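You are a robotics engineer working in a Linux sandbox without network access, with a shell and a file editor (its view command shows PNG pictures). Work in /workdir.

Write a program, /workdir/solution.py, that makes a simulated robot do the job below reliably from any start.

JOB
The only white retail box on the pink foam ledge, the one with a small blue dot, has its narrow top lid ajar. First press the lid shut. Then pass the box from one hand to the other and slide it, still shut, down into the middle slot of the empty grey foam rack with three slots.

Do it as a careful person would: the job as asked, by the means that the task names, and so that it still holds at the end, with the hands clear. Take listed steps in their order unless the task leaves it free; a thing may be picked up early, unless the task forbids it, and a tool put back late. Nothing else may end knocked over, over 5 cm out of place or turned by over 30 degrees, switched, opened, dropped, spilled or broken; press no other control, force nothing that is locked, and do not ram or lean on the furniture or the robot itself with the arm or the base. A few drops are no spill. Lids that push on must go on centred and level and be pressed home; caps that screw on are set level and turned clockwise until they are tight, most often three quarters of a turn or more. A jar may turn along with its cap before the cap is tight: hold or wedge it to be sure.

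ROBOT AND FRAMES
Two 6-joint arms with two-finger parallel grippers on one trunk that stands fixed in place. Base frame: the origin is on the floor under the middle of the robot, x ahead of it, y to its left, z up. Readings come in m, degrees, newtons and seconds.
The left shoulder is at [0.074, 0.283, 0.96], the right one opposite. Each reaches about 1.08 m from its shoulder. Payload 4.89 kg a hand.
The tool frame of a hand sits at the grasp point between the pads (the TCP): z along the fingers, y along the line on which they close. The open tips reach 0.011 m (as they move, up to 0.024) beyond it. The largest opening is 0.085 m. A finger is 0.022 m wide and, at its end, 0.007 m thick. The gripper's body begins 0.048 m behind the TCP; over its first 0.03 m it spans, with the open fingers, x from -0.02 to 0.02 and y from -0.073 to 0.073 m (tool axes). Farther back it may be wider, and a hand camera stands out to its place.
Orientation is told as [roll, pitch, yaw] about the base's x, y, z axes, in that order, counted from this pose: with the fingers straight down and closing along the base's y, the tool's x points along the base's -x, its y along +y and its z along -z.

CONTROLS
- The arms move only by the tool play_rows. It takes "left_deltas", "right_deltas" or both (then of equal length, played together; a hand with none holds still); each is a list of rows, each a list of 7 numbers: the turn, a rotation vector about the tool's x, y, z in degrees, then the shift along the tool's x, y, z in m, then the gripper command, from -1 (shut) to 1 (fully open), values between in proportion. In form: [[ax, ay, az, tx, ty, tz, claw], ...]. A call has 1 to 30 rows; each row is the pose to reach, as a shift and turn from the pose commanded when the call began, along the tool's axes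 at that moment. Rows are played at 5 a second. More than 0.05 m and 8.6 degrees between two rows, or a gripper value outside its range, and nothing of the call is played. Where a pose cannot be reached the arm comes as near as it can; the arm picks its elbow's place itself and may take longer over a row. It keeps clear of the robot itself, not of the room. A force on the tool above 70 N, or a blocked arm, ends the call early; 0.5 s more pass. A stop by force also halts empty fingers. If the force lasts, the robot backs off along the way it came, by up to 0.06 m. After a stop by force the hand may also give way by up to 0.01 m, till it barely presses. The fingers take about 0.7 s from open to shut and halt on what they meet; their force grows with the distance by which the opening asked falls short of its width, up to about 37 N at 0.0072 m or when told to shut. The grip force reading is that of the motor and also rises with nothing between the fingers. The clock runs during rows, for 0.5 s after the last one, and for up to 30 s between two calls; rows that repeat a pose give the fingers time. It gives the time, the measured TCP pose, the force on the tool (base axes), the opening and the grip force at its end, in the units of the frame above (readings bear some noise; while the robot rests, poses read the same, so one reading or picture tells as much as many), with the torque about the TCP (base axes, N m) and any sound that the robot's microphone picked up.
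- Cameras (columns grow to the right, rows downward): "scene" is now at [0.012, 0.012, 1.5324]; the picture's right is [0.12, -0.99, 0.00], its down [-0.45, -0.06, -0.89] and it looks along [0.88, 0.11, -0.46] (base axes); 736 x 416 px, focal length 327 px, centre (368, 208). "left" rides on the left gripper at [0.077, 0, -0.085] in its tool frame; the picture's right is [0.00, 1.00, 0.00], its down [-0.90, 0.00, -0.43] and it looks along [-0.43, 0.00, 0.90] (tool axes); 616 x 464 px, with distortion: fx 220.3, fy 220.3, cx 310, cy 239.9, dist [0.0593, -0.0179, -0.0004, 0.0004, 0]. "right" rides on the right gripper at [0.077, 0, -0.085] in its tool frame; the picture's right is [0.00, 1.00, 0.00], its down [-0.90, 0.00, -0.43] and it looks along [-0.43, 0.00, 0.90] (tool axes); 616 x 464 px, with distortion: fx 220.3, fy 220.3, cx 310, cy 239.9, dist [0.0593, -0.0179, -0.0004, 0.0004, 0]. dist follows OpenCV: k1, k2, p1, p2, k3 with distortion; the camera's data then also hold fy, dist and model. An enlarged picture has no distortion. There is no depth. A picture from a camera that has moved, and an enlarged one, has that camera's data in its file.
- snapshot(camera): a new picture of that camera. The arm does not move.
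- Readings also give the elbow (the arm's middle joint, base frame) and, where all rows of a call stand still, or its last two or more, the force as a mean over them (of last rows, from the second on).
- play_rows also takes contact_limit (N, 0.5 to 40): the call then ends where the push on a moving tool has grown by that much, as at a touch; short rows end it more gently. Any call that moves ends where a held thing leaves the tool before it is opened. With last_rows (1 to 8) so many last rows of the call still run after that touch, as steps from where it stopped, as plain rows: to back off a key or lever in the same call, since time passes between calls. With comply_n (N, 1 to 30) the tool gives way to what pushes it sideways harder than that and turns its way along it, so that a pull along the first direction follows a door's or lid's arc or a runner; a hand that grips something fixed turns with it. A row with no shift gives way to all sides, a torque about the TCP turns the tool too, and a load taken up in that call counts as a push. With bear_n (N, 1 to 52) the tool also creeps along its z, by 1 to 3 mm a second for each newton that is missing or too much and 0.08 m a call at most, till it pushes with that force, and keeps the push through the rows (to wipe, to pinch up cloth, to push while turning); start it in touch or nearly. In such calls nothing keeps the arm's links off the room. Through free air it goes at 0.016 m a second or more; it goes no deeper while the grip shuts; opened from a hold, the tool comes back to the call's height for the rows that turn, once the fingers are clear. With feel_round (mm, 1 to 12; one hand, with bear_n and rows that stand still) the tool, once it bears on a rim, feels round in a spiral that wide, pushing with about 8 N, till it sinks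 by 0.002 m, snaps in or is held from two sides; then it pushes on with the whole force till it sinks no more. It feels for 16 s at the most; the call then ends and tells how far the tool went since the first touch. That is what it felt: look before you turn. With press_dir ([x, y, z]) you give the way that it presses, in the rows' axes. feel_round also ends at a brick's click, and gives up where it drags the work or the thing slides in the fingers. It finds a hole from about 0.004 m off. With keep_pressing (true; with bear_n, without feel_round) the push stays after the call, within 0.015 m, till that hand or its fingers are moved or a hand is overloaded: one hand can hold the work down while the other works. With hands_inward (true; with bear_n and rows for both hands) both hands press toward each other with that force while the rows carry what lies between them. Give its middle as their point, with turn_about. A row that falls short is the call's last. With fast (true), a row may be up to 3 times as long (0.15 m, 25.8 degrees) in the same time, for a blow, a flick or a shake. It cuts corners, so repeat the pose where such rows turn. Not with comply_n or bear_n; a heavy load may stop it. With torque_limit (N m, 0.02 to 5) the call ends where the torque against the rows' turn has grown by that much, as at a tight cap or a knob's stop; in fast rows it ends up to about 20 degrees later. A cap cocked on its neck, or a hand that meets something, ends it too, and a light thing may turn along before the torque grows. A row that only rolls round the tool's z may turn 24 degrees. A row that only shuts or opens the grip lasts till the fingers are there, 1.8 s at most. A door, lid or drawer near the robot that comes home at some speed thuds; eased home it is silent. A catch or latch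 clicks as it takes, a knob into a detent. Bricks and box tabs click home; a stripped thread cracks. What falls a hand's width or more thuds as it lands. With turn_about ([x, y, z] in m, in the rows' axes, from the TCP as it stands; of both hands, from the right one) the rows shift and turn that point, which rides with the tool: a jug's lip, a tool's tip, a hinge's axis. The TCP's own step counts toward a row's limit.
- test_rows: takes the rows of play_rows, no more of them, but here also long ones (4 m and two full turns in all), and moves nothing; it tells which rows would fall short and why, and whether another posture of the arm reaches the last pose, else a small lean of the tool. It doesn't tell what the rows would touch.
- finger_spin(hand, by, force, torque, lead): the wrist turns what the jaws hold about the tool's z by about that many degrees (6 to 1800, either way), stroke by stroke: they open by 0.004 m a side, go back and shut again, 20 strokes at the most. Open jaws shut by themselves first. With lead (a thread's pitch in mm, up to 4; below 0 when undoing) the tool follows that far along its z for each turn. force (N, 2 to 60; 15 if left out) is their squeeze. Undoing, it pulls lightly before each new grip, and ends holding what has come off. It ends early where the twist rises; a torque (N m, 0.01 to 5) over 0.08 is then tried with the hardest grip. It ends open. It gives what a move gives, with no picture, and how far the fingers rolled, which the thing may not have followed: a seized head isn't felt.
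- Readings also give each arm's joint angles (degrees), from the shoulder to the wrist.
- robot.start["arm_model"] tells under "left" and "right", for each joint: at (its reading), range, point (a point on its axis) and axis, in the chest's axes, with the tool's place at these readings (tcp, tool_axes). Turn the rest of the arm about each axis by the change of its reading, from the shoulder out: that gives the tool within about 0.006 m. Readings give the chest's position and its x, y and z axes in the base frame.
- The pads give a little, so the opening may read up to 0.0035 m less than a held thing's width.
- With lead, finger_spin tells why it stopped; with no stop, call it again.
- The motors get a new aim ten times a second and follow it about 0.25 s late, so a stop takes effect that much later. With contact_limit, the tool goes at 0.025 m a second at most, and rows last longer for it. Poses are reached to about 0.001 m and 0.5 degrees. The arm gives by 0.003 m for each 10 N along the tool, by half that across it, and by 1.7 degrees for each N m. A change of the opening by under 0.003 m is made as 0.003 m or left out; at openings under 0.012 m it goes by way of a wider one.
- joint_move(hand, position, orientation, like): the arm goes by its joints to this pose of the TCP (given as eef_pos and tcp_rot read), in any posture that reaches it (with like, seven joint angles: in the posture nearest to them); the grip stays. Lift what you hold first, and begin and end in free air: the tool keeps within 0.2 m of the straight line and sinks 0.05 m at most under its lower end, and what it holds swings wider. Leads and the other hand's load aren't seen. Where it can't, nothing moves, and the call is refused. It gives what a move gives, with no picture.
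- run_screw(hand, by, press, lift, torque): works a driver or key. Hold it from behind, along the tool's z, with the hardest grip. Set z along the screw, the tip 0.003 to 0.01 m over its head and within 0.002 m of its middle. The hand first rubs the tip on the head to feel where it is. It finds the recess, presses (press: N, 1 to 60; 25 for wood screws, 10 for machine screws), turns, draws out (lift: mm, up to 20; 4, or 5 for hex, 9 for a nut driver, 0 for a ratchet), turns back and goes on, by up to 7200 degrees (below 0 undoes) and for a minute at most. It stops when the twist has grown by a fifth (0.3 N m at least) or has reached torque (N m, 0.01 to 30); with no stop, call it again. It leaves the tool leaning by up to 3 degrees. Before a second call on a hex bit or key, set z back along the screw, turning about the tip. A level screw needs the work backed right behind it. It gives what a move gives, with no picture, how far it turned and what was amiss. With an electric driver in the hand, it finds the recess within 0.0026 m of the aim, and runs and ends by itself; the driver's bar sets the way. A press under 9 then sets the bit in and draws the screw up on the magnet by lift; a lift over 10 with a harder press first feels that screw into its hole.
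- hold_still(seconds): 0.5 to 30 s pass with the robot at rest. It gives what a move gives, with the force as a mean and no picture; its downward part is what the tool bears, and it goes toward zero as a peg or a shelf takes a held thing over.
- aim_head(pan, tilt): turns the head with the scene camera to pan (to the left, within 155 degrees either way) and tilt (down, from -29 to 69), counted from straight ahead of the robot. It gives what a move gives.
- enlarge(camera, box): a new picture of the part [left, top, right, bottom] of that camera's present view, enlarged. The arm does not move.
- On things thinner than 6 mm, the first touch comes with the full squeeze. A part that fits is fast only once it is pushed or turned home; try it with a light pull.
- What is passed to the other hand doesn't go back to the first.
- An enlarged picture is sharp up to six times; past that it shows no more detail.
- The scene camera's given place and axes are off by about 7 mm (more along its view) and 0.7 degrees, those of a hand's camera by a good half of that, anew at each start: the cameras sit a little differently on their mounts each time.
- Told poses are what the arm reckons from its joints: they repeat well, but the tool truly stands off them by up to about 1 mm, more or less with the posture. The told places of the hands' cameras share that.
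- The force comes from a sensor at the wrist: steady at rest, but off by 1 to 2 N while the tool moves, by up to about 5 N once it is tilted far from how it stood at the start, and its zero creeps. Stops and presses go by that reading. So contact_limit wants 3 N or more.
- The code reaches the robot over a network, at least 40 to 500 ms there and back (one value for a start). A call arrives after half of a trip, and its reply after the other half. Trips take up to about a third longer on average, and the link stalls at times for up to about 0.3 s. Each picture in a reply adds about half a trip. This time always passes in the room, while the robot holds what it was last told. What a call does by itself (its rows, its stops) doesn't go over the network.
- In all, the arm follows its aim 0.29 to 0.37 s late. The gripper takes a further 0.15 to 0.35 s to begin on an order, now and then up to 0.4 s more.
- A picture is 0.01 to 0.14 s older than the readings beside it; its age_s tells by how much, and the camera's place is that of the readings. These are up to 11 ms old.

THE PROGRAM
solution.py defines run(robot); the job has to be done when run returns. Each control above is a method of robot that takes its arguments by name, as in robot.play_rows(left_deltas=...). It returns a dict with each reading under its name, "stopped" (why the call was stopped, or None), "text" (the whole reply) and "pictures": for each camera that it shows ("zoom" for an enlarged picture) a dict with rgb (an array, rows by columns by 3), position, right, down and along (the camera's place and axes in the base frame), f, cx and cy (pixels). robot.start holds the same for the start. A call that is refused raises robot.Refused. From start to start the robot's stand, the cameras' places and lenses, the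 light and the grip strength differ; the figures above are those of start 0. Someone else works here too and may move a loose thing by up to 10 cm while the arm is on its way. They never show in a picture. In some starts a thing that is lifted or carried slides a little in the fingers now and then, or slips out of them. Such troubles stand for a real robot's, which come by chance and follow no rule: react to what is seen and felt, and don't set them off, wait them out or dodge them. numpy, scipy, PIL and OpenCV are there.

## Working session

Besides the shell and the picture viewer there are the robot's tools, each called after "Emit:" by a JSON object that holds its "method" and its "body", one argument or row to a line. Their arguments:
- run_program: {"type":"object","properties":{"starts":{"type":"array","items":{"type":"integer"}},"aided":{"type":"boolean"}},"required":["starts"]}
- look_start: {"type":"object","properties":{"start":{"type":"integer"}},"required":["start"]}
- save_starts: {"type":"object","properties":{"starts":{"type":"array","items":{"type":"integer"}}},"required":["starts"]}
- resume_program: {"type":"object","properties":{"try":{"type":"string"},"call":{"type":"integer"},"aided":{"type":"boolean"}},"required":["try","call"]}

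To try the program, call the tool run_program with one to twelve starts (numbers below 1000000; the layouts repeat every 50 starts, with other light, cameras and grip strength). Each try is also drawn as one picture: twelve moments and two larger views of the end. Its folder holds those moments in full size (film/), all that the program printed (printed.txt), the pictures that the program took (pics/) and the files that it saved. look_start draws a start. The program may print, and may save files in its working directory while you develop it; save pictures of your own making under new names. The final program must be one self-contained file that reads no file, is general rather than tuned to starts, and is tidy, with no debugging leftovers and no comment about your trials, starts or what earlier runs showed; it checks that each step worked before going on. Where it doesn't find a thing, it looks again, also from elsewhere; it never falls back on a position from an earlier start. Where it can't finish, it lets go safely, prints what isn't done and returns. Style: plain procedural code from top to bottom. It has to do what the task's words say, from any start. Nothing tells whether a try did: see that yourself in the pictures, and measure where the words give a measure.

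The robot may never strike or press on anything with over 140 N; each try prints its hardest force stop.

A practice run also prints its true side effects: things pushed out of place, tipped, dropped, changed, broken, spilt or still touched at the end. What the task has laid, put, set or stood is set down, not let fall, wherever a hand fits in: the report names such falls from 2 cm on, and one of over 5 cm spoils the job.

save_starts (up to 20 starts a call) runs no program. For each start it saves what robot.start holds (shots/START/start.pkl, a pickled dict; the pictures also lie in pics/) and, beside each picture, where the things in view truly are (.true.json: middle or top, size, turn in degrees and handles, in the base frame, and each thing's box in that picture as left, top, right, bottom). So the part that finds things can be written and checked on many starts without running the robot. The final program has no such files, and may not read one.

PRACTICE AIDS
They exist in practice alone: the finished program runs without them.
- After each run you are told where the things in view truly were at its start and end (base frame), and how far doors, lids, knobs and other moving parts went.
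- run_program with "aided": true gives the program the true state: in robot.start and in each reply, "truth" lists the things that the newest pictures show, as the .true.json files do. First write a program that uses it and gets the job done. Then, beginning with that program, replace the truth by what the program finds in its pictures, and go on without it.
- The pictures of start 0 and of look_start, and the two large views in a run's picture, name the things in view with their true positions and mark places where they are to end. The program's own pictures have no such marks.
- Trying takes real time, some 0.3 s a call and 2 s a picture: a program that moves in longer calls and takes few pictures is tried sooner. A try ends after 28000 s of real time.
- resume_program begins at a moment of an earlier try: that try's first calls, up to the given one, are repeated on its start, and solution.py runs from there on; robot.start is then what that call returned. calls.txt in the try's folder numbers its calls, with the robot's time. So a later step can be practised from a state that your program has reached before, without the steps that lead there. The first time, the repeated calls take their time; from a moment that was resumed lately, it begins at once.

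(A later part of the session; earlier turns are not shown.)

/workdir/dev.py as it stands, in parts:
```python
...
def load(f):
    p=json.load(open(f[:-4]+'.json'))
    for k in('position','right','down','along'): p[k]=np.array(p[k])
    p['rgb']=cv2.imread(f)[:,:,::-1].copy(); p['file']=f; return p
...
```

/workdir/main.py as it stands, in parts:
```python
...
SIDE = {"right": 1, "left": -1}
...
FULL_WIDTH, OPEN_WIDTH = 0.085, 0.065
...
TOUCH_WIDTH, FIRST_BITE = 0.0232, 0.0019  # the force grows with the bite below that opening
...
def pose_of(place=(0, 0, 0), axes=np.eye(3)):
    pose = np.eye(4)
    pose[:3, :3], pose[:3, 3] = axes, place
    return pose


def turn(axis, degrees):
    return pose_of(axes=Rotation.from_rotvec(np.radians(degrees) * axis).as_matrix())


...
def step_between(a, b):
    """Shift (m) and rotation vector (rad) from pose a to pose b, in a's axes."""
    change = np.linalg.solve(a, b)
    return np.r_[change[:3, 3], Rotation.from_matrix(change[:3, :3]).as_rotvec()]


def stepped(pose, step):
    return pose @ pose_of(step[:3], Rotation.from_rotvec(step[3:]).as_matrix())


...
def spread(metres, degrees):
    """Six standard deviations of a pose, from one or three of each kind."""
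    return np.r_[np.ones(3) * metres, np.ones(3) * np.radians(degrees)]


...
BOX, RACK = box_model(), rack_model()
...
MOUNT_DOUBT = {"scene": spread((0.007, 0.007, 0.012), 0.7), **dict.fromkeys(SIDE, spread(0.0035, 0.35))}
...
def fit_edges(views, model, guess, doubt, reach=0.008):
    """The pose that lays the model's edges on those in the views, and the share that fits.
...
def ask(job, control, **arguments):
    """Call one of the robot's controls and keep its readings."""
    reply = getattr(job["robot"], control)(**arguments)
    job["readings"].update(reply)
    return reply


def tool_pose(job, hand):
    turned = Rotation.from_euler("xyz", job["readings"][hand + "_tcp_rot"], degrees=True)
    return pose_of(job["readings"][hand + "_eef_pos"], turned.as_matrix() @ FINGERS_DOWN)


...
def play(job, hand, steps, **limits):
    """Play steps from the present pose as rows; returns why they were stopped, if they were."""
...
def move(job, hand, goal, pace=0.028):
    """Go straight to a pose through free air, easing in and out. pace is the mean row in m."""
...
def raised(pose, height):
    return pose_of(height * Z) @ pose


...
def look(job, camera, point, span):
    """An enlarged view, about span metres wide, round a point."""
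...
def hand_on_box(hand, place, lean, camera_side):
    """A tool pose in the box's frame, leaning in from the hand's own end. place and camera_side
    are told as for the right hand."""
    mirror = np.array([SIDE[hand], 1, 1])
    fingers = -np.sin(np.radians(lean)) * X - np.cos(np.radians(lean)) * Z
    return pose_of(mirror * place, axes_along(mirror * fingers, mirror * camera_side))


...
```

```bash
cd /workdir && cut -c1-250 runs/008_start0/log.txt
```

```text
   5.8 #6     confirm rack [1000.7 -101.0 724.5 | yaw -89.9 inpl 0.0 lean -0.9] [0.83, 0.83]
   8.3 #10    confirm box [904.7 156.7 812.8 | yaw -71.9 inpl 0.1 lean 0.4] [0.9, 0.9]
  10.8 #13    sight scene [1000.2 -101.0 724.9 | yaw -89.9 inpl 0.1 lean -0.8] [0.83, 0.83]
  18.4 #17    X sight_rack the right camera does not see the rack where it was [0.32, 0.17]
  18.4 #17    X survey the right camera does not see the rack where it was [0.83, 0.83, 0.9, 0.9, 0.83, 0.83, 0.32, 0.17]
  18.4 #17  LET_GO ()
  30.6 #26    confirm rack [1000.7 -101.0 724.5 | yaw -89.9 inpl 0.0 lean -0.9] [0.83, 0.84]
  33.1 #30    confirm box [904.7 156.7 812.8 | yaw -71.9 inpl 0.1 lean 0.4] [0.9, 0.9]
  35.5 #33    sight scene [1000.4 -101.0 724.8 | yaw -89.9 inpl 0.1 lean -0.8] [0.84, 0.84]
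  43.2 #37    X sight_rack the right camera does not see the rack where it was [0.25, 0.17]
  43.2 #37    X survey the right camera does not see the rack where it was [0.83, 0.84, 0.9, 0.9, 0.84, 0.84, 0.25, 0.17]
  43.2 #37  LET_GO ()
  55.4 #46    confirm rack [1000.7 -101.0 724.5 | yaw -89.9 inpl 0.0 lean -0.9] [0.83, 0.83]
  57.8 #50    confirm box [904.7 156.7 812.8 | yaw -71.9 inpl 0.1 lean 0.4] [0.9, 0.91]
  60.2 #53    sight scene [1000.4 -101.0 724.7 | yaw -89.9 inpl 0.1 lean -0.8] [0.84, 0.84]
  67.9 #57    X sight_rack the right camera does not see the rack where it was [0.25, 0.17]
  67.9 #57    X survey the right camera does not see the rack where it was [0.83, 0.83, 0.9, 0.91, 0.84, 0.84, 0.25, 0.17]
  67.9 #57  LET_GO ()
  80.0 #66    confirm rack [1000.8 -101.0 724.4 | yaw -89.9 inpl 0.0 lean -0.9] [0.83, 0.83]
  82.5 #70    confirm box [904.7 156.7 812.9 | yaw -71.9 inpl 0.1 lean 0.4] [0.9, 0.9]
  84.8 #73    sight scene [1000.4 -101.0 724.8 | yaw -89.9 inpl 0.1 lean -0.8] [0.84, 0.84]
  92.5 #77    X sight_rack the right camera does not see the rack where it was [0.32, 0.17]
  92.5 #77    X survey the right camera does not see the rack where it was [0.83, 0.83, 0.9, 0.9, 0.84, 0.84, 0.32, 0.17]
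  92.5 #77  LET_GO ()
 104.8 #86    confirm rack [918.9 -101.1 790.2 | yaw -89.9 inpl 0.1 lean -4.4] [0.87, 1.0]
 107.2 #90    confirm box [904.7 156.7 812.8 | yaw -71.9 inpl 0.1 lean 0.4] [0.9, 0.9]
 109.7 #93    sight scene [918.9 -101.1 790.2 | yaw -89.9 inpl 0.1 lean -4.4] [1.0, 1.0]
 116.9 #97    sight right [915.8 -97.3 796.0 | yaw -89.7 inpl 0.4 lean -4.3] [1.0, 1.0]
 122.8 #101   sight right [912.4 -99.4 792.8 | yaw -89.7 inpl 0.3 lean -4.9] [1.0, 1.0]
 129.0 #105   sight right [916.6 -105.8 792.2 | yaw -89.8 inpl -0.4 lean -5.0] [0.62, 0.84]
 144.3 #111   sight left [919.9 -102.0 786.6 | yaw -90.2 inpl 0.3 lean -4.4] [1.0, 1.0]
 150.7 #115   sight left [920.9 -101.8 787.1 | yaw -90.3 inpl 0.3 lean -4.8] [1.0, 1.0]
 157.4 #119   sight left [918.2 -103.8 786.6 | yaw -90.4 inpl -0.2 lean -4.6] [0.82, 0.82]
 165.4 #121   calib rms 0.4984169529945387
 166.6 #125   confirm box [903.2 157.4 814.0 | yaw -71.9 inpl 0.1 lean 0.3] [0.9, 0.9]
 166.6 #125 SURVEY rack [917.3 -100.4 791.6 | yaw -90.0 inpl -0.0 lean -4.6] box [903.2 157.4 814.0 | yaw -71.9 inpl 0.1 lean 0.3] {'scene': array([-1.65, -2.5 , -1.89, -0.12,  0.04, -0.03]), 'right': array([ 0.88,  0.8 ,  4.04, -0.39, -0.36, -0.04])
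 166.6 #125 SHUT_LID ()
 170.7 #126   fingers left 0.0 -> 0.0 29.8N 
 177.5 #133   track box ['left'] moved 2.9 [905.5 157.9 812.1 | yaw -72.0 inpl 0.1 lean -0.2] TRUE [0.906, 0.158, 0.812] yaw -72.0 tilt 0 lid 23.3 [0.93, 0.93, 0.93]
 177.5 #133   lid 23.0 
 180.4 #138   track box ['left'] moved 0.3 [905.3 157.7 812.3 | yaw -72.0 inpl 0.1 lean -0.2] TRUE [0.906, 0.158, 0.812] yaw -72.0 tilt 0 lid 23.3 [0.93, 0.93, 0.93]
 185.3 #139    ! play_rows stopped in row 16 (left hand): the force on the tool changed by as much as was asked; the commanded pose now lies on the row's line, as far along as the tool got ['heard: thud, thud']
 185.3 #139   feel left True short [-0.11  3.22  8.57  0.14  0.22 -0.18] F [0.4, -0.9, 3.2] 
 189.9 #146   track box ['left'] moved 0.2 [905.3 157.9 812.4 | yaw -71.9 inpl 0.1 lean -0.2] TRUE [0.906, 0.158, 0.812] yaw -72.0 tilt 0 lid -0.0 [0.91, 0.91, 0.91]
 189.9 #146   lid 1.5 
 189.9 #146   lid 1.5 
 194.9 #148   fingers left 65.0 -> 65.6 0.1N 
 194.9 #148 PASS_BOX ()
 194.9 #148 PICK_UP ('left',)
 194.9 #150   track box [] moved 1.6 [904.1 157.6 813.4 | yaw -71.9 inpl 0.1 lean 0.0] TRUE [0.906, 0.158, 0.812] yaw -72.0 tilt 0 lid -0.0 [0.89, 0.89, 0.89]
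 194.9 #150   lid 1.5 
 194.9 #150 TAKE_HOLD ('left',)
 197.1 #151   fingers left 65.0 -> 65.6 0.1N 
 204.9 #158   track box ['left'] moved 1.0 [904.9 157.7 812.7 | yaw -71.9 inpl 0.2 lean -0.1] TRUE [0.906, 0.158, 0.812] yaw -72.0 tilt 0 lid -0.0 [0.92, 0.92, 0.92]
 210.8 #160   feel left False short [-0.4  -0.23 -0.09 -0.32  0.15 -0.12] F [0.0, 0.9, 1.5] 
 210.8 #164   track box ['left'] moved 0.6 [905.3 157.7 812.4 | yaw -72.1 inpl 0.0 lean 0.0] TRUE [0.906, 0.158, 0.812] yaw -72.0 tilt 0 lid -0.0 [0.99, 0.41, 0.41]
 215.3 #166   fingers left 21.3 -> 24.4 12.7N 
 217.0 #171   track box ['left'] moved 0.7 [906.0 157.0 846.8 | yaw -72.2 inpl 0.1 lean -0.0] TRUE [0.906, 0.157, 0.847] yaw -72.0 tilt 0 lid -0.0 [0.91, 0.41, 0.41]
 217.0 #173   track rack [] moved 0.4 [917.5 -100.6 791.3 | yaw -89.9 inpl -0.0 lean -4.6]  [1.0, 1.0, 1.0]
 221.5 #174 TAKE_HOLD ('right',)
 223.8 #175   fingers right 65.0 -> 65.2 0.0N 
 235.2 #188   confirm box [904.0 120.9 812.7 | yaw -88.7 inpl 0.4 lean 0.2] [0.93, 0.94]
 235.2 #194   track box ['right', 'left'] moved 39.3 [904.4 121.1 812.4 | yaw -89.2 inpl 0.2 lean 0.1] TRUE [0.904, 0.121, 0.813] yaw -89.0 tilt 0 lid -0.0 [0.33, 0.4, 0.27, 0.93, 0.94, 0.91, 0.36, 0.36]
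 242.6 #204   track box ['right', 'left'] moved 0.5 [904.0 121.0 812.7 | yaw -89.1 inpl 0.3 lean 0.2] TRUE [0.904, 0.121, 0.813] yaw -89.0 tilt 0 lid -0.0 [0.92, 0.38, 0.33]
 249.0 #206   feel right False short [-0.    0.16 -0.85 -0.2   0.12 -0.11] F [0.6, 0.6, 0.4] 
 249.0 #212   track box ['right', 'left'] moved 0.4 [904.3 121.1 812.5 | yaw -89.3 inpl 0.1 lean 0.2] TRUE [0.904, 0.121, 0.813] yaw -89.0 tilt 0 lid -0.0 [0.97, 0.43, 0.43]
 253.8 #214   fingers right 21.3 -> 26.4 20.2N 
 255.9 #215   fingers right 33.0 -> 32.4 0.2N 
 258.0 #216   fingers right 22.1 -> 26.8 16.6N 
 260.1 #217   fingers right 33.0 -> 32.8 0.1N 
 262.2 #218   fingers right 22.4 -> 26.8 16.8N 
 264.3 #219   fingers right 33.0 -> 32.8 0.0N 
 266.4 #220   fingers right 22.6 -> 26.8 13.8N 
 266.4 #220   X pass_box the box sank before it was passed on 
 266.4 #220 LET_GO ()
 266.4 #220 WITHDRAW ('left',)
 268.8 #221   fingers left 65.0 -> 65.2 0.0N 
 273.0 #227   track box ['right'] moved 0.5 [902.7 104.4 823.9 | yaw -89.5 inpl 0.2 lean -0.5] TRUE [0.903, 0.105, 0.824] yaw -90.0 tilt 0 lid -0.0 [0.91, 0.53, 0.51]
 276.9 #229   feel right False short [ 0.78 -0.08  1.75 -0.05  0.25 -0.02] F [0.5, 0.8, 3.1] 
 276.9 #229 WITHDRAW ('right',)
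 279.6 #230   fingers right 65.0 -> 64.8 0.0N 
 298.4 #235 PASS_BOX ()
 298.4 #235 PICK_UP ('left',)
 298.4 #237   track box [] moved 0.4 [903.8 103.6 812.8 | yaw -90.0 inpl 0.4 lean -0.1] TRUE [0.904, 0.104, 0.812] yaw -90.0 tilt 0 lid -0.0 [0.96, 0.96, 0.96]
 298.4 #237   lid 1.5 
 298.4 #237 TAKE_HOLD ('left',)
 300.5 #238   fingers left 65.0 -> 65.2 0.0N 
 309.7 #245   track box ['left'] moved 0.3 [904.0 103.6 812.6 | yaw -90.2 inpl 0.2 lean -0.2] TRUE [0.904, 0.104, 0.812] yaw -90.0 tilt 0 lid -0.0 [0.94, 0.94, 0.94]
 315.6 #247   feel left False short [-0.61  0.81  0.76  0.01 -0.22  0.18] F [0.2, 1.5, 1.9] 
 315.6 #251   track box ['left'] moved 0.1 [904.1 103.6 812.5 | yaw -90.3 inpl 0.2 lean -0.0] TRUE [0.904, 0.104, 0.812] yaw -90.0 tilt 0 lid -0.0 [0.96, 0.96, 0.96]
 319.8 #253   fingers left 21.3 -> 24.4 10.4N 
 321.5 #258   track box ['left'] moved 0.7 [904.1 103.4 847.3 | yaw -90.3 inpl 0.1 lean 0.4] TRUE [0.904, 0.104, 0.847] yaw -90.0 tilt 0 lid -0.0 [0.95, 0.34, 0.36]
 321.5 #260   track rack [] moved 0.3 [917.4 -100.5 791.5 | yaw -89.9 inpl 0.0 lean -4.5]  [1.0, 1.0, 1.0]
 323.9 #261 TAKE_HOLD ('right',)
 325.6 #262   fingers right 65.0 -> 64.8 0.1N 
 334.7 #271   track box ['right', 'left'] moved 0.5 [904.0 103.4 847.4 | yaw -90.3 inpl -0.2 lean -0.2] TRUE [0.904, 0.104, 0.848] yaw -90.0 tilt 0 lid -0.0 [0.95, 0.31, 0.29]
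 341.0 #273   feel right False short [ 0.24 -0.4   0.24 -0.34  0.21 -0.17] F [0.7, 0.1, 0.2] 
 341.0 #279   track box ['right', 'left'] moved 0.4 [903.7 103.5 847.6 | yaw -90.1 inpl -0.1 lean -0.1] TRUE [0.904, 0.104, 0.848] yaw -90.0 tilt 0 lid -0.0 [0.96, 0.4, 0.39]
 345.9 #281   fingers right 22.6 -> 26.8 13.3N 
 345.9 #281 WITHDRAW ('left',)
 348.3 #282   fingers left 65.0 -> 64.8 0.1N 
 351.0 #283 RACK_BOX ()
 351.0 #287   track box ['right'] moved 0.5 [903.3 103.4 847.5 | yaw -89.9 inpl 0.0 lean -0.3] TRUE [0.904, 0.104, 0.847] yaw -90.0 tilt 0 lid -0.0 [0.89, 0.52, 0.52]
 351.0 #287   lid 1.0 
 351.0 #289   track rack [] moved 0.1 [917.5 -100.4 791.4 | yaw -89.9 inpl 0.0 lean -4.5]  [1.0, 1.0, 1.0]
 364.8 #300   track box ['right', 'left'] moved 0.5 [923.9 -100.1 868.3 | yaw -89.7 inpl -0.1 lean -4.3] TRUE [0.924, -0.1, 0.868] yaw -90.0 tilt 4 lid 0.0 [0.96, 0.38, 0.37]
 364.8 #300 LINE_UP (0.004,)
 367.2 #307   rel [-0.4 0.5 77.2 | yaw 0.1 inpl -0.1 lean 0.3] feet [-0.27  0.67 14.45 -0.33  1.05 14.9 ] F [0.1, 0.5, -0.6] TRUE [0.924, -0.1, 0.868] yaw -90.0 tilt 4 lid 0.0 [1.0, 0.87, 0.86, 0.95]
 370.6 #315   rel [0.7 0.6 66.4 | yaw -0.5 inpl -0.3 lean -0.2] feet [ 0.88  1.22  3.49  1.11 -0.33  4.25] F [0.8, 0.3, -0.2] TRUE [0.923, -0.101, 0.857] yaw -91.0 tilt 5 lid 0.0 [1.0, 0.88, 0.9, 0.98]
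 373.9 #323   rel [-0.8 -0.5 66.2 | yaw -0.1 inpl 0.1 lean -0.2] feet [-0.94 -0.52  3.87 -0.87 -0.94  3.57] F [1.1, 0.5, -0.4] TRUE [0.922, -0.099, 0.858] yaw -90.0 tilt 5 lid -0.0 [1.0, 0.88, 0.92, 0.94]
 377.2 #331   rel [0.3 0.4 66.5 | yaw 0.4 inpl -0.0 lean 0.3] feet [0.42 0.19 3.86 0.25 1.3  4.04] F [0.3, 0.8, -0.5] TRUE [0.923, -0.101, 0.858] yaw -90.0 tilt 4 lid 0.0 [1.0, 0.89, 0.91, 0.93]
 380.5 #339   rel [0.3 -0.4 66.0 | yaw -0.1 inpl -0.1 lean -0.2] feet [ 0.33 -0.42  3.49  0.4  -0.84  3.56] F [0.5, 0.3, -0.7] TRUE [0.922, -0.101, 0.857] yaw -90.0 tilt 5 lid 0.0 [1.0, 0.89, 0.91, 0.91]
 383.8 #347   rel [0.3 -0.5 66.9 | yaw -0.1 inpl -0.1 lean -0.2] feet [ 0.32 -0.6   4.36  0.37 -0.87  4.42] F [0.4, 0.3, -0.1] TRUE [0.922, -0.1, 0.858] yaw -90.0 tilt 5 lid -0.0 [1.0, 0.89, 0.92, 0.92]
 387.3 #355   rel [-1.0 0.5 66.8 | yaw -0.0 inpl 0.4 lean 0.3] feet [-1.4   0.92  4.76 -1.38  0.78  3.84] F [0.2, 0.5, -0.3] TRUE [0.923, -0.099, 0.858] yaw -90.0 tilt 4 lid 0.0 [1.0, 0.88, 0.86, 0.94]
 390.6 #363   rel [0.5 -0.1 66.3 | yaw 0.5 inpl -0.3 lean -0.2] feet [ 0.97 -0.92  3.37  0.76  0.4   4.17] F [0.7, 0.1, -0.3] TRUE [0.923, -0.101, 0.857] yaw -90.0 tilt 5 lid 0.0 [1.0, 0.89, 0.91, 0.93]
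 392.7 #364 SLIDE_IN ()
 394.8 #365   feel right False short [ 0.03 -0.45 -0.39 -0.    0.    0.  ] F [0.7, 0.1, -0.4] 
 395.9 #372   rel [-0.3 -0.4 57.8 | yaw 0.2 inpl 0.3 lean -0.1] feet [-0.56 -0.8  -4.27 -0.64 -0.32 -5.11] F [0.6, 0.2, -0.2] TRUE [0.922, -0.1, 0.849] yaw -90.0 tilt 5 lid 0.0 [1.0, 0.88, 0.91, 1.0]
 399.6 #373   feel right False short [ 0.29  0.46 -0.13 -0.    0.    0.  ] F [0.4, 0.0, -0.9] 
 400.7 #380   rel [-0.5 -0.2 45.7 | yaw 0.2 inpl 0.3 lean -0.2] feet [ -0.77  -0.74 -16.28  -0.86  -0.16 -17.25] F [0.7, 0.2, -0.8] TRUE [0.921, -0.1, 0.837] yaw -90.0 tilt 5 lid 0.0 [1.0, 0.98, 0.91, 0.98]
 404.4 #381   feel right False short [ 1.55 -0.17  1.39  0.07 -0.11  0.06] F [0.4, 1.1, 4.2] 
 405.5 #388   rel [-0.7 -0.1 34.3 | yaw 0.1 inpl 0.1 lean -0.3] feet [ -0.79  -0.56 -27.96  -0.85  -0.17 -28.4 ] F [0.8, 1.0, 4.2] TRUE [0.92, -0.1, 0.824] yaw -90.0 tilt 5 lid 0.0 [1.0, 0.95, 0.9, 0.98]
 408.3 #389 LINE_UP (0.004,)
 409.5 #396   rel [0.0 0.1 65.1 | yaw -0.2 inpl -0.1 lean 0.2] feet [0.06 0.69 2.44 0.15 0.08 2.77] F [0.7, 0.2, -0.5] TRUE [0.923, -0.1, 0.856] yaw -90.0 tilt 4 lid 0.0 [1.0, 0.88, 0.92, 0.95]
 412.9 #404   rel [0.0 -0.3 66.8 | yaw -0.2 inpl -0.1 lean -0.2] feet [ 0.14 -0.33  4.2   0.21 -0.77  4.49] F [0.5, 0.6, -0.8] TRUE [0.922, -0.1, 0.858] yaw -90.0 tilt 5 lid 0.0 [1.0, 0.89, 0.92, 0.98]
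 416.2 #412   rel [-0.4 0.6 66.9 | yaw 0.1 inpl 0.5 lean 0.3] feet [-0.85  0.77  5.   -0.89  0.99  3.8 ] F [0.5, 0.1, -0.7] TRUE [0.924, -0.1, 0.858] yaw -90.0 tilt 4 lid 0.0 [1.0, 0.88, 0.84, 0.9]
 419.5 #420   rel [0.0 -0.3 65.9 | yaw -0.2 inpl -0.3 lean -0.3] feet [ 0.27 -0.37  3.05  0.35 -0.89  3.71] F [0.8, 0.8, -0.7] TRUE [0.922, -0.1, 0.857] yaw -90.0 tilt 5 lid 0.0 [1.0, 0.88, 0.92, 0.94]
 422.7 #428   rel [0.6 0.4 66.6 | yaw 0.3 inpl -0.0 lean 0.2] feet [0.72 0.15 4.04 0.57 1.11 4.22] F [0.3, 0.2, -0.5] TRUE [0.923, -0.101, 0.858] yaw -90.0 tilt 4 lid 0.0 [1.0, 0.88, 0.91, 0.91]
 426.0 #436   rel [-0.3 -0.1 66.8 | yaw -0.2 inpl 0.0 lean 0.2] feet [-0.38  0.4   4.3  -0.27 -0.3   4.32] F [0.7, 0.6, -0.8] TRUE [0.923, -0.1, 0.858] yaw -90.0 tilt 4 lid 0.0 [1.0, 0.88, 0.92, 0.92]
 426.0 #436 SLIDE_IN ()
 429.2 #437   feel right False short [-0.16  0.07 -0.43  0.07 -0.11  0.06] F [0.9, 0.2, -0.7] 
 430.3 #444   rel [-0.7 -0.5 57.5 | yaw 0.1 inpl 0.2 lean 0.2] feet [-0.85 -0.42 -4.79 -0.9  -0.15 -5.19] F [0.9, 0.1, -0.4] TRUE [0.922, -0.1, 0.848] yaw -90.0 tilt 4 lid 0.0 [1.0, 0.87, 0.9, 0.98]
 433.9 #445   feel right False short [ 0.55  0.11  0.13 -0.   -0.   -0.  ] F [0.4, 0.4, -0.1] 
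 435.0 #452   rel [-0.9 -0.5 46.0 | yaw 0.1 inpl 0.2 lean 0.1] feet [ -1.05  -0.54 -16.24  -1.11  -0.16 -16.77] F [0.4, 0.5, -0.3] TRUE [0.921, -0.099, 0.837] yaw -90.0 tilt 4 lid 0.0 [1.0, 0.98, 0.9, 0.98]
 438.9 #453   feel right False short [ 1.19  0.18  1.6  -0.1  -0.1  -0.01] F [1.4, 0.8, 4.4] 
 440.1 #460   rel [-0.2 -0.2 34.2 | yaw 0.1 inpl 0.1 lean 0.1] feet [ -0.33  -0.16 -28.13  -0.36   0.02 -28.39] F [1.3, 0.8, 4.6] TRUE [0.92, -0.1, 0.824] yaw -90.0 tilt 4 lid -0.0 [1.0, 0.95, 0.9, 0.98]
 440.1 #460 WITHDRAW ('right',)
 444.0 #461   fingers right 65.0 -> 65.2 0.0N 
 446.7 #468   track box ['right', 'left'] moved 0.9 [919.9 -100.3 824.7 | yaw -89.9 inpl 0.1 lean -4.5] TRUE [0.92, -0.1, 0.824] yaw -90.0 tilt 4 lid -0.0 [0.95, 0.95, 0.95]
 446.7 #468 FINISH ()
 446.7 #468 LET_GO ()
 463.1 #474   track box [] moved 1.8 [918.1 -100.1 824.6 | yaw -89.6 inpl 0.3 lean -7.5] TRUE [0.92, -0.1, 0.824] yaw -90.0 tilt 4 lid -0.0 [0.88, 0.88, 0.88]
 463.1 #474   lid -1.5 
 463.1 #474 END cpu 22.4
```

View /workdir/runs/008_start0/film.png

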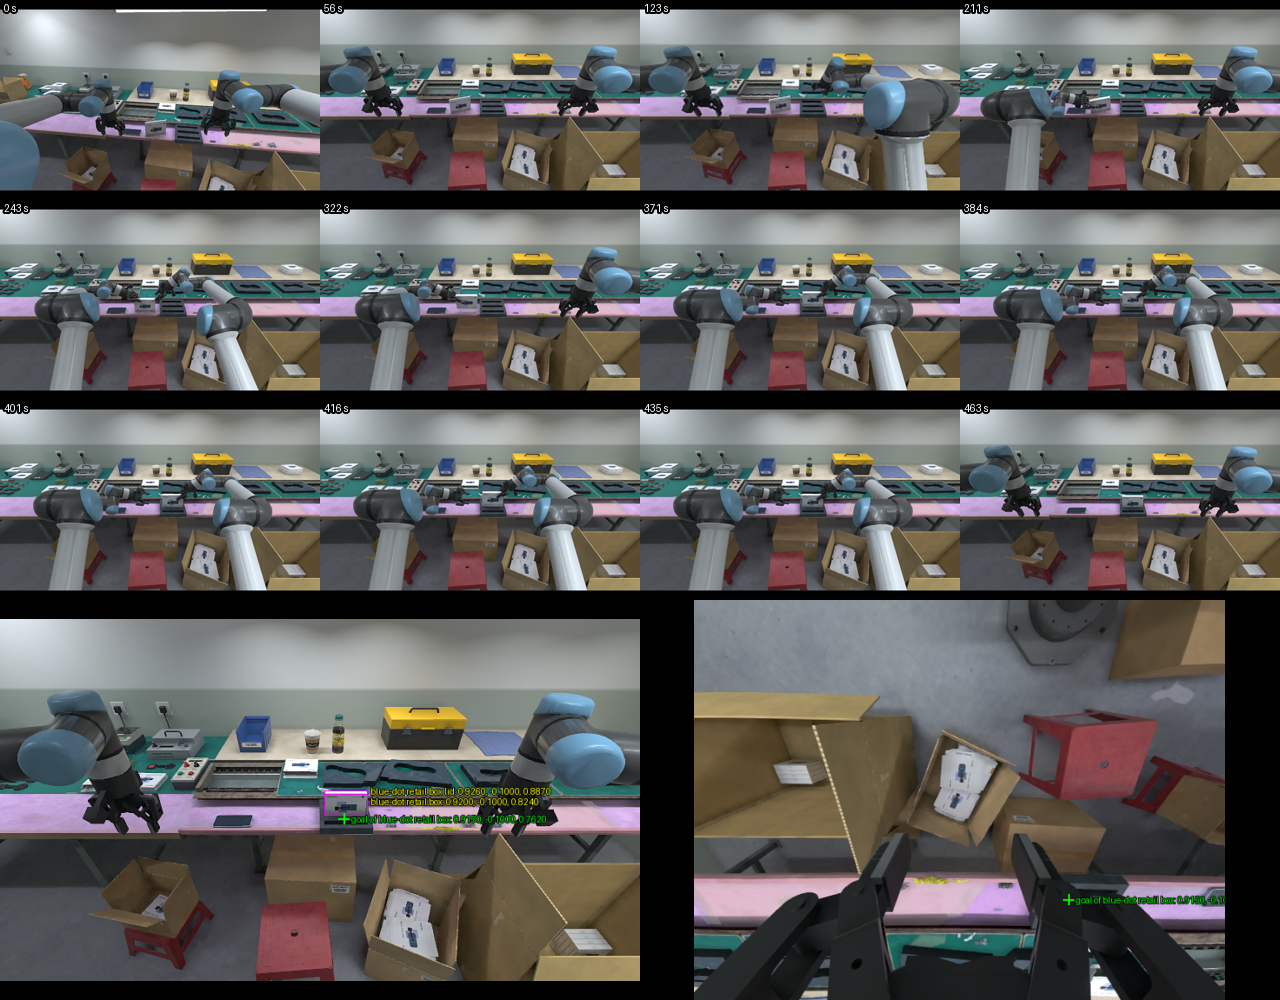

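```bash
cd /workdir && cat > exp_tail.py <<'EOF'

import pickle
def run(robot):
    job = {"robot": robot, "readings": dict(robot.start), "rack": None, "box": None, "stood": None,
           "holder": None, "at_box": set(), "opening": dict.fromkeys(SIDE, FULL_WIDTH), "bite": dict.fromkeys(SIDE, FIRST_BITE)}
    job["mount_errors"] = {camera: np.zeros(6) for camera in MOUNT_DOUBT}
    rack = pose_of((0.9173,-0.1,0.792)) @ turn(Y,4.5) @ turn(Z,-90)
    goal = rack @ pose_of(0.0665*Z) @ hand_on_box("right", (0.0595,0,0.0395), 45, X)
    move(job, "right", raised(goal,0.05)); move(job,"right",goal,0.01)
    rng = np.random.default_rng(0); out=[]
    def rec(kind, step):
        global_pose = tool_pose(job,"right")
        v = look(job,"right",rack[:3,3],0.36); p,s = fit_edges([v],RACK,rack,spread(0.01,2),0.008)
        out.append((kind, step, global_pose, np.linalg.solve(v["camera"],p), s, job["readings"]["right_joint angles"], v["camera"]))
    rec("start",np.zeros(6))
    for i in range(4):
        ask(job,"hold_still",seconds=1.0); rec("hold",np.zeros(6))
    for i in range(3):
        play(job,"right",np.zeros((3,6))); rec("zero",np.zeros(6))
    for kind,m,d in (("t0.3",0.0003,0),("t1",0.001,0),("r0.3",0,0.3),("both",0.0005,0.3),("t5",0.005,0)):
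        for i in range(8):
            step = rng.normal(size=6)*spread(m,d)*0.6
            play(job,"right",np.outer([.25,.5,.75,1,1],step)); rec(kind,step)
    pickle.dump(out,open("out.pkl","wb"))
EOF
cat main.py exp_tail.py > solution.py
```

```text
(no output)
```

Emit:
{"method": "run_program", "body": {
  "starts": [0],
  "aided": true
}}

```text
start 0: the program ran to its end; ended at 105 s after 145 calls; force stops 0; side effects: none; picture: runs/009_start0/film.png
truly, at the start (base frame, m): blue-dot retail box lid middle [0.907, 0.158, 0.88], turned to 23.3 degrees (shut 0.0, open 110.0); blue-dot retail box middle [0.906, 0.158, 0.812], turned -72.0 degrees; middle rack slot top [0.915, -0.1, 0.762], turned -90.0 degrees; blue-dot retail box left dust flap middle [0.883, 0.227, 0.876], turned to 13.4 degrees (shut 0.0, open 90.0); blue-dot retail box tuck tab middle [0.896, 0.155, 0.878], turned to 103.0 degrees (shut 90.0, open 22.0); mobile phone middle [0.906, 0.358, 0.754], turned -89.0 degrees
truly, at the end (base frame, m): blue-dot retail box lid middle [0.907, 0.158, 0.88], turned to 23.3 degrees (shut 0.0, open 110.0); blue-dot retail box middle [0.906, 0.158, 0.812], turned -72.0 degrees; middle rack slot top [0.915, -0.1, 0.762], turned -90.0 degrees; foam box rack middle [0.916, -0.1, 0.775], turned -90.0 degrees; grey tape ball middle [0.878, -0.289, 0.755], turned -90.0 degrees; backing strip hank middle [1.069, -0.018, 0.801], turned -90.0 degrees; blue-dot retail box right dust flap middle [0.928, 0.089, 0.876], turned to 13.4 degrees (shut 0.0, open 90.0); white backing scrap middle [1.064, -0.358, 0.8], turned -90.0 degrees; white backing scrap middle [1.046, -0.392, 0.799], turned -90.0 degrees; first foam jig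 middle [1.186, -0.176, 0.812], turned -90.0 degrees; white backing scrap middle [1.056, 0.089, 0.799], turned -90.0 degrees; first green pallet middle [1.181, -0.017, 0.794], slid to -0.0 (shut 0.0, open 0.343); blue-dot retail box tuck tab middle [0.896, 0.155, 0.878], turned to 103.0 degrees (shut 90.0, open 22.0); pink-dot retail box left dust flap middle [1.187, 0.014, 0.809], turned to 80.0 degrees (shut 0.0, open 90.0); blue-dot retail box left dust flap middle [0.883, 0.227, 0.876], turned to 13.4 degrees (shut 0.0, open 90.0); pink-dot retail box tuck tab middle [1.168, 0.094, 0.802], turned to 16.0 degrees (shut 90.0, open 22.0)
truly, parts that move: blue-dot retail box lid turns from 0 (shut) to 110 (open) degrees: 23.3 at the start, 23.3 to 23.3 on the way, 23.3 at the end; blue-dot retail box left dust flap turns from 0 (shut) to 90 (open) degrees: 13.4 at the start, 13.4 to 13.4 on the way, 13.4 at the end; blue-dot retail box tuck tab turns from 90 (shut) to 22 (open) degrees: 103 at the start, 103 to 103 on the way, 103 at the end; first green pallet slides from 0 (shut) to 343 (open) mm: -0 at the start, -0 to -0 on the way, -0 at the end; pink-dot retail box tuck tab turns from 90 (shut) to 22 (open) degrees: 16 at the start, 16 to 16 on the way, 16 at the end; pink-dot retail box lid turns from 0 (shut) to 110 (open) degrees: 84.4 at the start, 84.4 to 84.4 on the way, 84.4 at the end; second green pallet slides from 0 (shut) to 343 (open) mm: 0 at the start, 0 to 0 on the way, 0 at the end; blue-dot retail box right dust flap turns from 0 (shut) to 90 (open) degrees: 13.4 at the start, 13.4 to 13.4 on the way, 13.4 at the end
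```

```bash
cd /workdir && cat > t4.py <<'EOF'
import pickle,numpy as np, main as S
np.set_printoptions(precision=2,suppress=True,linewidth=220,formatter={'float':lambda x:f'{x:5.2f}'})
o=pickle.load(open('runs/009_start0/out.pkl','rb')); U=np.r_[1000,1000,1000,57.3,57.3,57.3]
mount=np.linalg.solve(o[0][2],o[0][6])
true=[np.linalg.inv(mount@a[3]) for a in o]
print('kind | commanded | measured | by camera | joints')
for i in range(1,len(o)):
    print(f'{o[i][0]:5s}',o[i][1]*U,S.step_between(o[i-1][2],o[i][2])*U,S.step_between(true[i-1],true[i])*U,np.delete(np.array(o[i][5])-o[i-1][5],2))
EOF
python3 t4.py
```

```text
kind | commanded | measured | by camera | joints
hold  [ 0.00  0.00  0.00  0.00  0.00  0.00] [-0.00 -0.00 -0.00  0.00  0.00  0.00] [-0.01  0.06  0.01 -0.00  0.00  0.01] [ 0.00 -0.10  0.10  0.00  0.00  0.00]
hold  [ 0.00  0.00  0.00  0.00  0.00  0.00] [-0.00 -0.00 -0.00  0.00  0.00  0.00] [ 0.02 -0.04  0.00 -0.01 -0.00  0.00] [ 0.00  0.00  0.00  0.00  0.00  0.00]
hold  [ 0.00  0.00  0.00  0.00  0.00  0.00] [-0.00 -0.00 -0.00  0.00  0.00  0.00] [ 0.00  0.03 -0.02  0.01  0.00 -0.00] [ 0.00  0.00  0.00  0.00  0.00  0.00]
hold  [ 0.00  0.00  0.00  0.00  0.00  0.00] [-0.00 -0.00 -0.00  0.00  0.00  0.00] [-0.01 -0.00  0.00 -0.00 -0.00  0.00] [ 0.00  0.00  0.00  0.00  0.00  0.00]
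zero  [ 0.00  0.00  0.00  0.00  0.00  0.00] [-0.00 -0.00 -0.00  0.00  0.00  0.00] [ 0.02  0.01  0.02  0.00 -0.00 -0.00] [ 0.00  0.00  0.00  0.00  0.00  0.00]
zero  [ 0.00  0.00  0.00  0.00  0.00  0.00] [-0.00 -0.00 -0.00  0.00  0.00  0.00] [-0.03 -0.02 -0.02 -0.00  0.01  0.00] [ 0.00  0.00  0.00  0.00  0.00  0.00]
zero  [ 0.00  0.00  0.00  0.00  0.00  0.00] [-0.00 -0.00 -0.00  0.00  0.00  0.00] [ 0.00 -0.01  0.02 -0.00 -0.00 -0.00] [ 0.00  0.00  0.00  0.00  0.00  0.00]
t0.3  [ 0.02 -0.02  0.12  0.00 -0.00  0.00] [-0.00 -0.00 -0.00  0.00  0.00  0.00] [ 0.01  0.00 -0.02  0.00  0.00  0.00] [ 0.00  0.00  0.00  0.00  0.00  0.00]
t0.3  [ 0.23  0.17 -0.13 -0.00 -0.00  0.00] [-0.00 -0.00 -0.00  0.00  0.00  0.00] [ 0.00 -0.02  0.01 -0.01 -0.00  0.00] [ 0.00  0.00  0.00  0.00  0.00  0.00]
t0.3  [-0.42 -0.04 -0.22 -0.00 -0.00 -0.00] [-0.00 -0.00 -0.00  0.00  0.00  0.00] [ 0.01  0.01  0.01 -0.00 -0.00 -0.00] [ 0.00  0.00  0.00  0.00  0.00  0.00]
t0.3  [ 0.07  0.19 -0.02  0.00 -0.00  0.00] [-0.00 -0.00 -0.00  0.00  0.00  0.00] [ 0.01  0.03 -0.02  0.01 -0.00 -0.00] [ 0.00  0.00  0.00  0.00  0.00  0.00]
t0.3  [ 0.16  0.02 -0.13 -0.00 -0.00  0.00] [-0.00 -0.00 -0.00  0.00  0.00  0.00] [-0.02 -0.01  0.01 -0.00  0.01  0.00] [ 0.00  0.00  0.00  0.00  0.00  0.00]
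t0.3  [-0.18 -0.04 -0.03  0.00  0.00  0.00] [-0.00 -0.00 -0.00  0.00  0.00  0.00] [ 0.00  0.01 -0.01  0.00 -0.00 -0.01] [ 0.00  0.00  0.00  0.00  0.00  0.00]
t0.3  [-0.12 -0.02  0.14  0.00 -0.00  0.00] [-0.00 -0.00 -0.00  0.00  0.00  0.00] [-0.01 -0.02  0.01 -0.00  0.00  0.01] [ 0.00  0.00  0.00  0.00  0.00  0.00]
t0.3  [ 0.24  0.14  0.05 -0.00  0.00  0.00] [ 0.27  1.09 -0.01  0.00  0.00  0.00] [ 0.15  0.99 -0.10 -0.01 -0.01  0.00] [ 0.00 -0.20  0.50  0.20  0.00  0.00]
t1    [ 1.08  0.79  0.21 -0.00 -0.00  0.00] [-0.14  0.01 -0.00  0.00  0.00  0.00] [ 0.01  0.02  0.03  0.00  0.00 -0.00] [ 0.00  0.00  0.00  0.00  0.00  0.00]
t1    [-0.77  0.24  0.26  0.00 -0.00 -0.00] [ 0.13  1.10 -0.01  0.00  0.00  0.00] [ 0.14  0.96  0.01 -0.01  0.00 -0.00] [ 0.00 -0.20  0.40  0.20  0.00  0.00]
t1    [-0.26 -0.70  1.04 -0.00  0.00 -0.00] [-0.20 -1.16  1.21  0.00  0.00  0.00] [-0.31 -1.00  1.07  0.02 -0.01 -0.02] [ 0.10  0.30 -0.40 -0.10  0.00  0.10]
t1    [ 0.95  0.79  0.38 -0.00  0.00  0.00] [ 0.76  0.93  0.62  0.00  0.00  0.00] [ 0.81  0.87  0.71 -0.02  0.02  0.02] [ 0.00 -0.30  0.50  0.40  0.00  0.00]
t1    [ 0.60 -0.37  1.09 -0.00 -0.00  0.00] [ 0.63 -0.08  0.78  0.00  0.00  0.00] [ 0.77 -0.09  0.63  0.00 -0.03  0.00] [ 0.00  0.10  0.10  0.10  0.00  0.00]
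t1    [ 0.03  1.20  0.11 -0.00 -0.00 -0.00] [-0.02  1.06  0.84  0.00  0.00  0.00] [-0.15  1.00  0.72 -0.01  0.00  0.01] [ 0.00 -0.20  0.50  0.30  0.00  0.00]
t1    [-0.77  0.38  0.35  0.00 -0.00  0.00] [-1.34  0.19 -0.35  0.00  0.00  0.00] [-1.03  0.16  0.04  0.01  0.00 -0.01] [ 0.00 -0.10 -0.10  0.00  0.00  0.10]
t1    [-0.17  0.94 -0.26 -0.00  0.00  0.00] [ 0.40  0.97  0.13  0.00  0.00  0.00] [ 0.18  0.90  0.00 -0.03  0.01 -0.00] [ 0.00 -0.20  0.50  0.20  0.00  0.00]
r0.3  [ 0.00 -0.00 -0.00 -0.25  0.09  0.18] [-0.01 -0.11  0.14 -0.35  0.06  0.36] [ 0.02 -0.03  0.04 -0.32  0.07  0.36] [ 0.10  0.40 -0.80 -1.00  0.10  0.00]
r0.3  [-0.00 -0.00  0.00 -0.23 -0.13  0.11] [-0.14  0.02 -0.14 -0.13 -0.50  0.01] [-0.16  0.03 -0.06 -0.08 -0.49  0.01] [-0.10  0.00  0.00 -0.10 -0.50 -0.20]
r0.3  [-0.00  0.00 -0.00  0.02 -0.01  0.04] [-0.00 -0.00  0.00 -0.00  0.00 -0.00] [ 0.00  0.01 -0.00  0.01  0.00 -0.00] [ 0.00  0.00  0.00  0.00  0.00  0.00]
r0.3  [ 0.00 -0.00  0.00  0.13  0.15  0.21] [ 0.01  0.21 -0.13  0.28  0.36  0.33] [-0.12  0.13 -0.21  0.31  0.34  0.34] [ 0.00 -0.30  0.60  0.80  0.30  0.70]
r0.3  [ 0.00  0.00  0.00 -0.26 -0.02 -0.14] [-0.07  0.01 -0.07  0.10 -0.00 -0.00] [-0.00 -0.00  0.00 -0.00  0.00 -0.00] [ 0.00  0.00  0.00  0.00  0.00  0.00]
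r0.3  [-0.00  0.00 -0.00 -0.19 -0.19  0.05] [-0.09 -0.28 -0.23 -0.63 -0.41  0.02] [-0.03 -0.16 -0.25 -0.61 -0.40 -0.02] [-0.10  0.60 -1.30 -1.70 -0.30 -0.70]
r0.3  [ 0.00  0.00 -0.00  0.19  0.25  0.21] [ 0.08  0.09  0.08  0.48  0.46  0.35] [-0.05  0.05  0.02  0.44  0.44  0.34] [ 0.10 -0.40  0.80  1.20  0.40  0.90]
r0.3  [-0.00  0.00  0.00  0.08  0.07  0.07] [-0.07  0.01 -0.07 -0.07  0.01 -0.07] [-0.00  0.01 -0.02  0.01  0.01 -0.00] [ 0.00  0.00  0.00 -0.10  0.00  0.00]
both  [ 0.10 -0.11 -0.57 -0.02 -0.14  0.19] [-0.00 -0.00 -0.00  0.00  0.00 -0.00] [-0.00 -0.03 -0.01 -0.01  0.00  0.00] [ 0.00  0.00  0.00  0.00  0.00  0.00]
both  [-0.09  0.03 -0.25 -0.09 -0.00 -0.27] [-0.00 -0.00 -0.00  0.00  0.00 -0.00] [ 0.01  0.02 -0.00  0.00 -0.00 -0.00] [ 0.00  0.00  0.00  0.00  0.00  0.00]
both  [ 0.09 -0.03 -0.36 -0.43  0.09 -0.05] [ 0.47 -0.37 -1.08 -0.70  0.10  0.01] [ 0.47 -0.21 -0.98 -0.67  0.10 -0.03] [ 0.00  0.70 -1.80 -2.00  0.10 -0.70]
both  [-0.16 -0.07  0.54 -0.01  0.02 -0.27] [-0.54  0.40  0.59  0.00 -0.00  0.00] [-0.56  0.08  0.43 -0.00  0.01 -0.00] [ 0.00  0.00  0.00  0.10  0.00  0.00]
both  [ 0.49  0.28  0.32  0.01  0.17  0.07] [ 0.00 -0.00  0.00  0.00 -0.00  0.00] [ 0.00  0.03  0.01  0.00 -0.01 -0.01] [ 0.00  0.00  0.00  0.00  0.00  0.00]
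both  [ 0.18 -0.05 -0.44  0.19 -0.35 -0.04] [ 0.63 -0.16 -1.07  0.19 -0.56 -0.29] [ 0.62 -0.03 -0.78  0.18 -0.55 -0.28] [-0.10 -0.20  0.80  0.50 -0.50 -0.40]
both  [-0.06 -0.31  0.18 -0.04 -0.08  0.09] [-0.21 -0.10  1.62 -0.00 -0.00 -0.00] [ 0.06  0.07  1.09  0.00  0.01  0.02] [ 0.00  0.00  0.00  0.10  0.00  0.10]
both  [-0.14  0.42  0.11 -0.09 -0.35 -0.24] [-0.00  0.01 -0.14 -0.00 -0.00 -0.00] [-0.04 -0.01 -0.03 -0.00 -0.00 -0.01] [ 0.00  0.00  0.00  0.00  0.00  0.00]
t5    [ 3.26 -0.15 -0.85  0.00 -0.00 -0.00] [ 2.95  0.90 -1.29 -0.00 -0.00 -0.00] [ 2.85  0.67 -1.02 -0.01  0.00  0.01] [-0.20 -0.20  0.60  0.20  0.00 -0.30]
t5    [-1.42  1.76 -1.99 -0.00 -0.00  0.00] [-0.73  1.09 -1.98 -0.00 -0.00 -0.00] [-0.89  1.05 -2.28 -0.01  0.00 -0.01] [ 0.00 -0.30  0.30 -0.10  0.00  0.00]
t5    [ 2.42 -1.43  0.49 -0.00 -0.00  0.00] [ 1.88 -1.67  0.58 -0.00 -0.00 -0.00] [ 1.99 -1.29  0.77  0.01 -0.01  0.01] [-0.10  0.30 -0.40 -0.10  0.00 -0.10]
t5    [ 0.41  6.93 -2.36  0.00 -0.00  0.00] [ 0.40  7.54 -1.81  0.10  0.00 -0.00] [ 0.35  7.43 -2.04  0.10  0.03 -0.03] [-0.10 -1.80  3.20  1.30  0.10 -0.20]
t5    [-0.02 -1.68 -2.60  0.00 -0.00 -0.00] [ 0.11 -2.19 -3.27 -0.10 -0.00  0.00] [ 0.10 -2.10 -3.12 -0.04 -0.03  0.03] [-0.20  0.40 -1.10 -0.80  0.00 -0.20]
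t5    [-1.95  2.03 -1.50  0.00  0.00 -0.00] [-1.21  2.29 -1.46 -0.00 -0.00 -0.00] [-1.37  2.08 -1.49  0.01 -0.00 -0.02] [ 0.00 -0.50  0.70  0.10  0.00  0.00]
t5    [-1.42 -3.01 -2.10 -0.00  0.00  0.00] [-2.39 -2.86 -1.40 -0.00 -0.00 -0.00] [-2.13 -2.91 -1.62 -0.04 -0.00  0.01] [ 0.00  0.60 -1.60 -0.90  0.00  0.00]
t5    [-3.77 -3.55 -5.31 -0.00 -0.00 -0.00] [-3.27 -3.70 -5.78 -0.00 -0.00 -0.00] [-3.49 -3.72 -5.50 -0.01  0.02  0.00] [ 0.00  0.80 -2.50 -1.80  0.00 -0.10]
```

```bash
cd /workdir && cat > t4.py <<'EOF'
import pickle,numpy as np, main as S
np.set_printoptions(precision=2,suppress=True,linewidth=220,formatter={'float':lambda x:f'{x:5.2f}'})
o=pickle.load(open('runs/009_start0/out.pkl','rb')); U=np.r_[1000,1000,1000,57.3,57.3,57.3]
c=o[0][2]
for i in range(1,len(o)):
    c=S.stepped(c,o[i][1]); e=S.step_between(o[i][2],c)*U; d=S.step_between(o[i-1][2],o[i][2])*U
    if i>6: print(f'{o[i][0]:5s} cmd-meas',e,'moved %.2f %.2f'%(np.linalg.norm(d[:3]),np.linalg.norm(d[3:])), 'step %.2f %.2f'%(np.linalg.norm(o[i][1][:3])*1000,np.linalg.norm(o[i][1][3:])*57.3))
EOF
python3 t4.py
```

```text
zero  cmd-meas [-0.00 -0.00 -0.00  0.00  0.00  0.00] moved 0.00 0.00 step 0.00 0.00
t0.3  cmd-meas [ 0.02 -0.02  0.12  0.00  0.00  0.00] moved 0.00 0.00 step 0.12 0.00
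t0.3  cmd-meas [ 0.26  0.15 -0.01  0.00  0.00  0.00] moved 0.00 0.00 step 0.32 0.00
t0.3  cmd-meas [-0.16  0.11 -0.24  0.00  0.00  0.00] moved 0.00 0.00 step 0.48 0.00
t0.3  cmd-meas [-0.09  0.29 -0.26  0.00  0.00  0.00] moved 0.00 0.00 step 0.20 0.00
t0.3  cmd-meas [ 0.08  0.31 -0.39  0.00  0.00  0.00] moved 0.00 0.00 step 0.21 0.00
t0.3  cmd-meas [-0.11  0.27 -0.42  0.00  0.00  0.00] moved 0.00 0.00 step 0.19 0.00
t0.3  cmd-meas [-0.22  0.25 -0.28  0.00  0.00  0.00] moved 0.00 0.00 step 0.19 0.00
t0.3  cmd-meas [-0.25 -0.70 -0.22  0.00  0.00  0.00] moved 1.12 0.00 step 0.28 0.00
t1    cmd-meas [ 0.97  0.08 -0.01  0.00  0.00  0.00] moved 0.14 0.00 step 1.36 0.00
t1    cmd-meas [ 0.07 -0.78  0.26  0.00  0.00  0.00] moved 1.10 0.00 step 0.85 0.00
t1    cmd-meas [ 0.01 -0.32  0.09  0.00  0.00  0.00] moved 1.69 0.00 step 1.28 0.00
t1    cmd-meas [ 0.21 -0.45 -0.15  0.00  0.00  0.00] moved 1.35 0.00 step 1.29 0.00
t1    cmd-meas [ 0.18 -0.75  0.17  0.00  0.00  0.00] moved 1.00 0.00 step 1.30 0.00
t1    cmd-meas [ 0.22 -0.60 -0.56  0.00  0.00  0.00] moved 1.35 0.00 step 1.21 0.00
t1    cmd-meas [ 0.79 -0.41  0.14  0.00  0.00  0.00] moved 1.39 0.00 step 0.92 0.00
t1    cmd-meas [ 0.21 -0.44 -0.25  0.00  0.00  0.00] moved 1.06 0.00 step 0.99 0.00
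r0.3  cmd-meas [ 0.22 -0.33 -0.39  0.10  0.03 -0.19] moved 0.17 0.51 step 0.00 0.32
r0.3  cmd-meas [ 0.35 -0.35 -0.25 -0.00  0.41 -0.08] moved 0.20 0.52 step 0.00 0.29
r0.3  cmd-meas [ 0.35 -0.35 -0.25  0.01  0.40 -0.05] moved 0.00 0.00 step 0.00 0.04
r0.3  cmd-meas [ 0.34 -0.56 -0.12 -0.13  0.19 -0.17] moved 0.24 0.57 step 0.00 0.29
r0.3  cmd-meas [ 0.41 -0.57 -0.04 -0.49  0.16 -0.31] moved 0.10 0.10 step 0.00 0.29
r0.3  cmd-meas [ 0.50 -0.29  0.18 -0.05  0.38 -0.28] moved 0.37 0.75 step 0.00 0.27
r0.3  cmd-meas [ 0.42 -0.38  0.11 -0.34  0.17 -0.42] moved 0.14 0.75 step 0.00 0.38
r0.3  cmd-meas [ 0.49 -0.39  0.18 -0.19  0.23 -0.28] moved 0.10 0.10 step 0.00 0.12
both  cmd-meas [ 0.58 -0.50 -0.39 -0.21  0.09 -0.08] moved 0.00 0.00 step 0.59 0.24
both  cmd-meas [ 0.50 -0.48 -0.65 -0.31  0.08 -0.35] moved 0.00 0.00 step 0.27 0.28
both  cmd-meas [ 0.12 -0.15  0.08 -0.04  0.08 -0.42] moved 1.24 0.71 step 0.37 0.44
both  cmd-meas [ 0.50 -0.61  0.03 -0.05  0.10 -0.69] moved 0.89 0.00 step 0.57 0.27
both  cmd-meas [ 1.00 -0.34  0.35 -0.04  0.26 -0.62] moved 0.00 0.00 step 0.65 0.18
both  cmd-meas [ 0.56 -0.22  0.97 -0.04  0.48 -0.37] moved 1.25 0.66 step 0.48 0.40
both  cmd-meas [ 0.70 -0.43 -0.47 -0.08  0.40 -0.28] moved 1.64 0.00 step 0.37 0.13
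both  cmd-meas [ 0.56 -0.02 -0.22 -0.17  0.05 -0.51] moved 0.14 0.00 step 0.45 0.43
t5    cmd-meas [ 0.87 -1.11  0.22 -0.17  0.05 -0.51] moved 3.35 0.00 step 3.37 0.00
t5    cmd-meas [ 0.19 -0.43  0.20 -0.17  0.05 -0.51] moved 2.37 0.00 step 3.01 0.00
t5    cmd-meas [ 0.72 -0.21  0.11 -0.17  0.05 -0.51] moved 2.58 0.00 step 2.85 0.00
t5    cmd-meas [ 0.78 -0.83 -0.46 -0.27  0.05 -0.51] moved 7.76 0.10 step 7.33 0.00
t5    cmd-meas [ 0.63 -0.33  0.22 -0.17  0.05 -0.51] moved 3.94 0.10 step 3.10 0.00
t5    cmd-meas [-0.09 -0.58  0.17 -0.17  0.05 -0.51] moved 2.98 0.00 step 3.19 0.00
t5    cmd-meas [ 0.86 -0.72 -0.52 -0.17  0.05 -0.51] moved 3.98 0.00 step 3.94 0.00
t5    cmd-meas [ 0.32 -0.55 -0.03 -0.17  0.05 -0.51] moved 7.60 0.00 step 7.41 0.00
```

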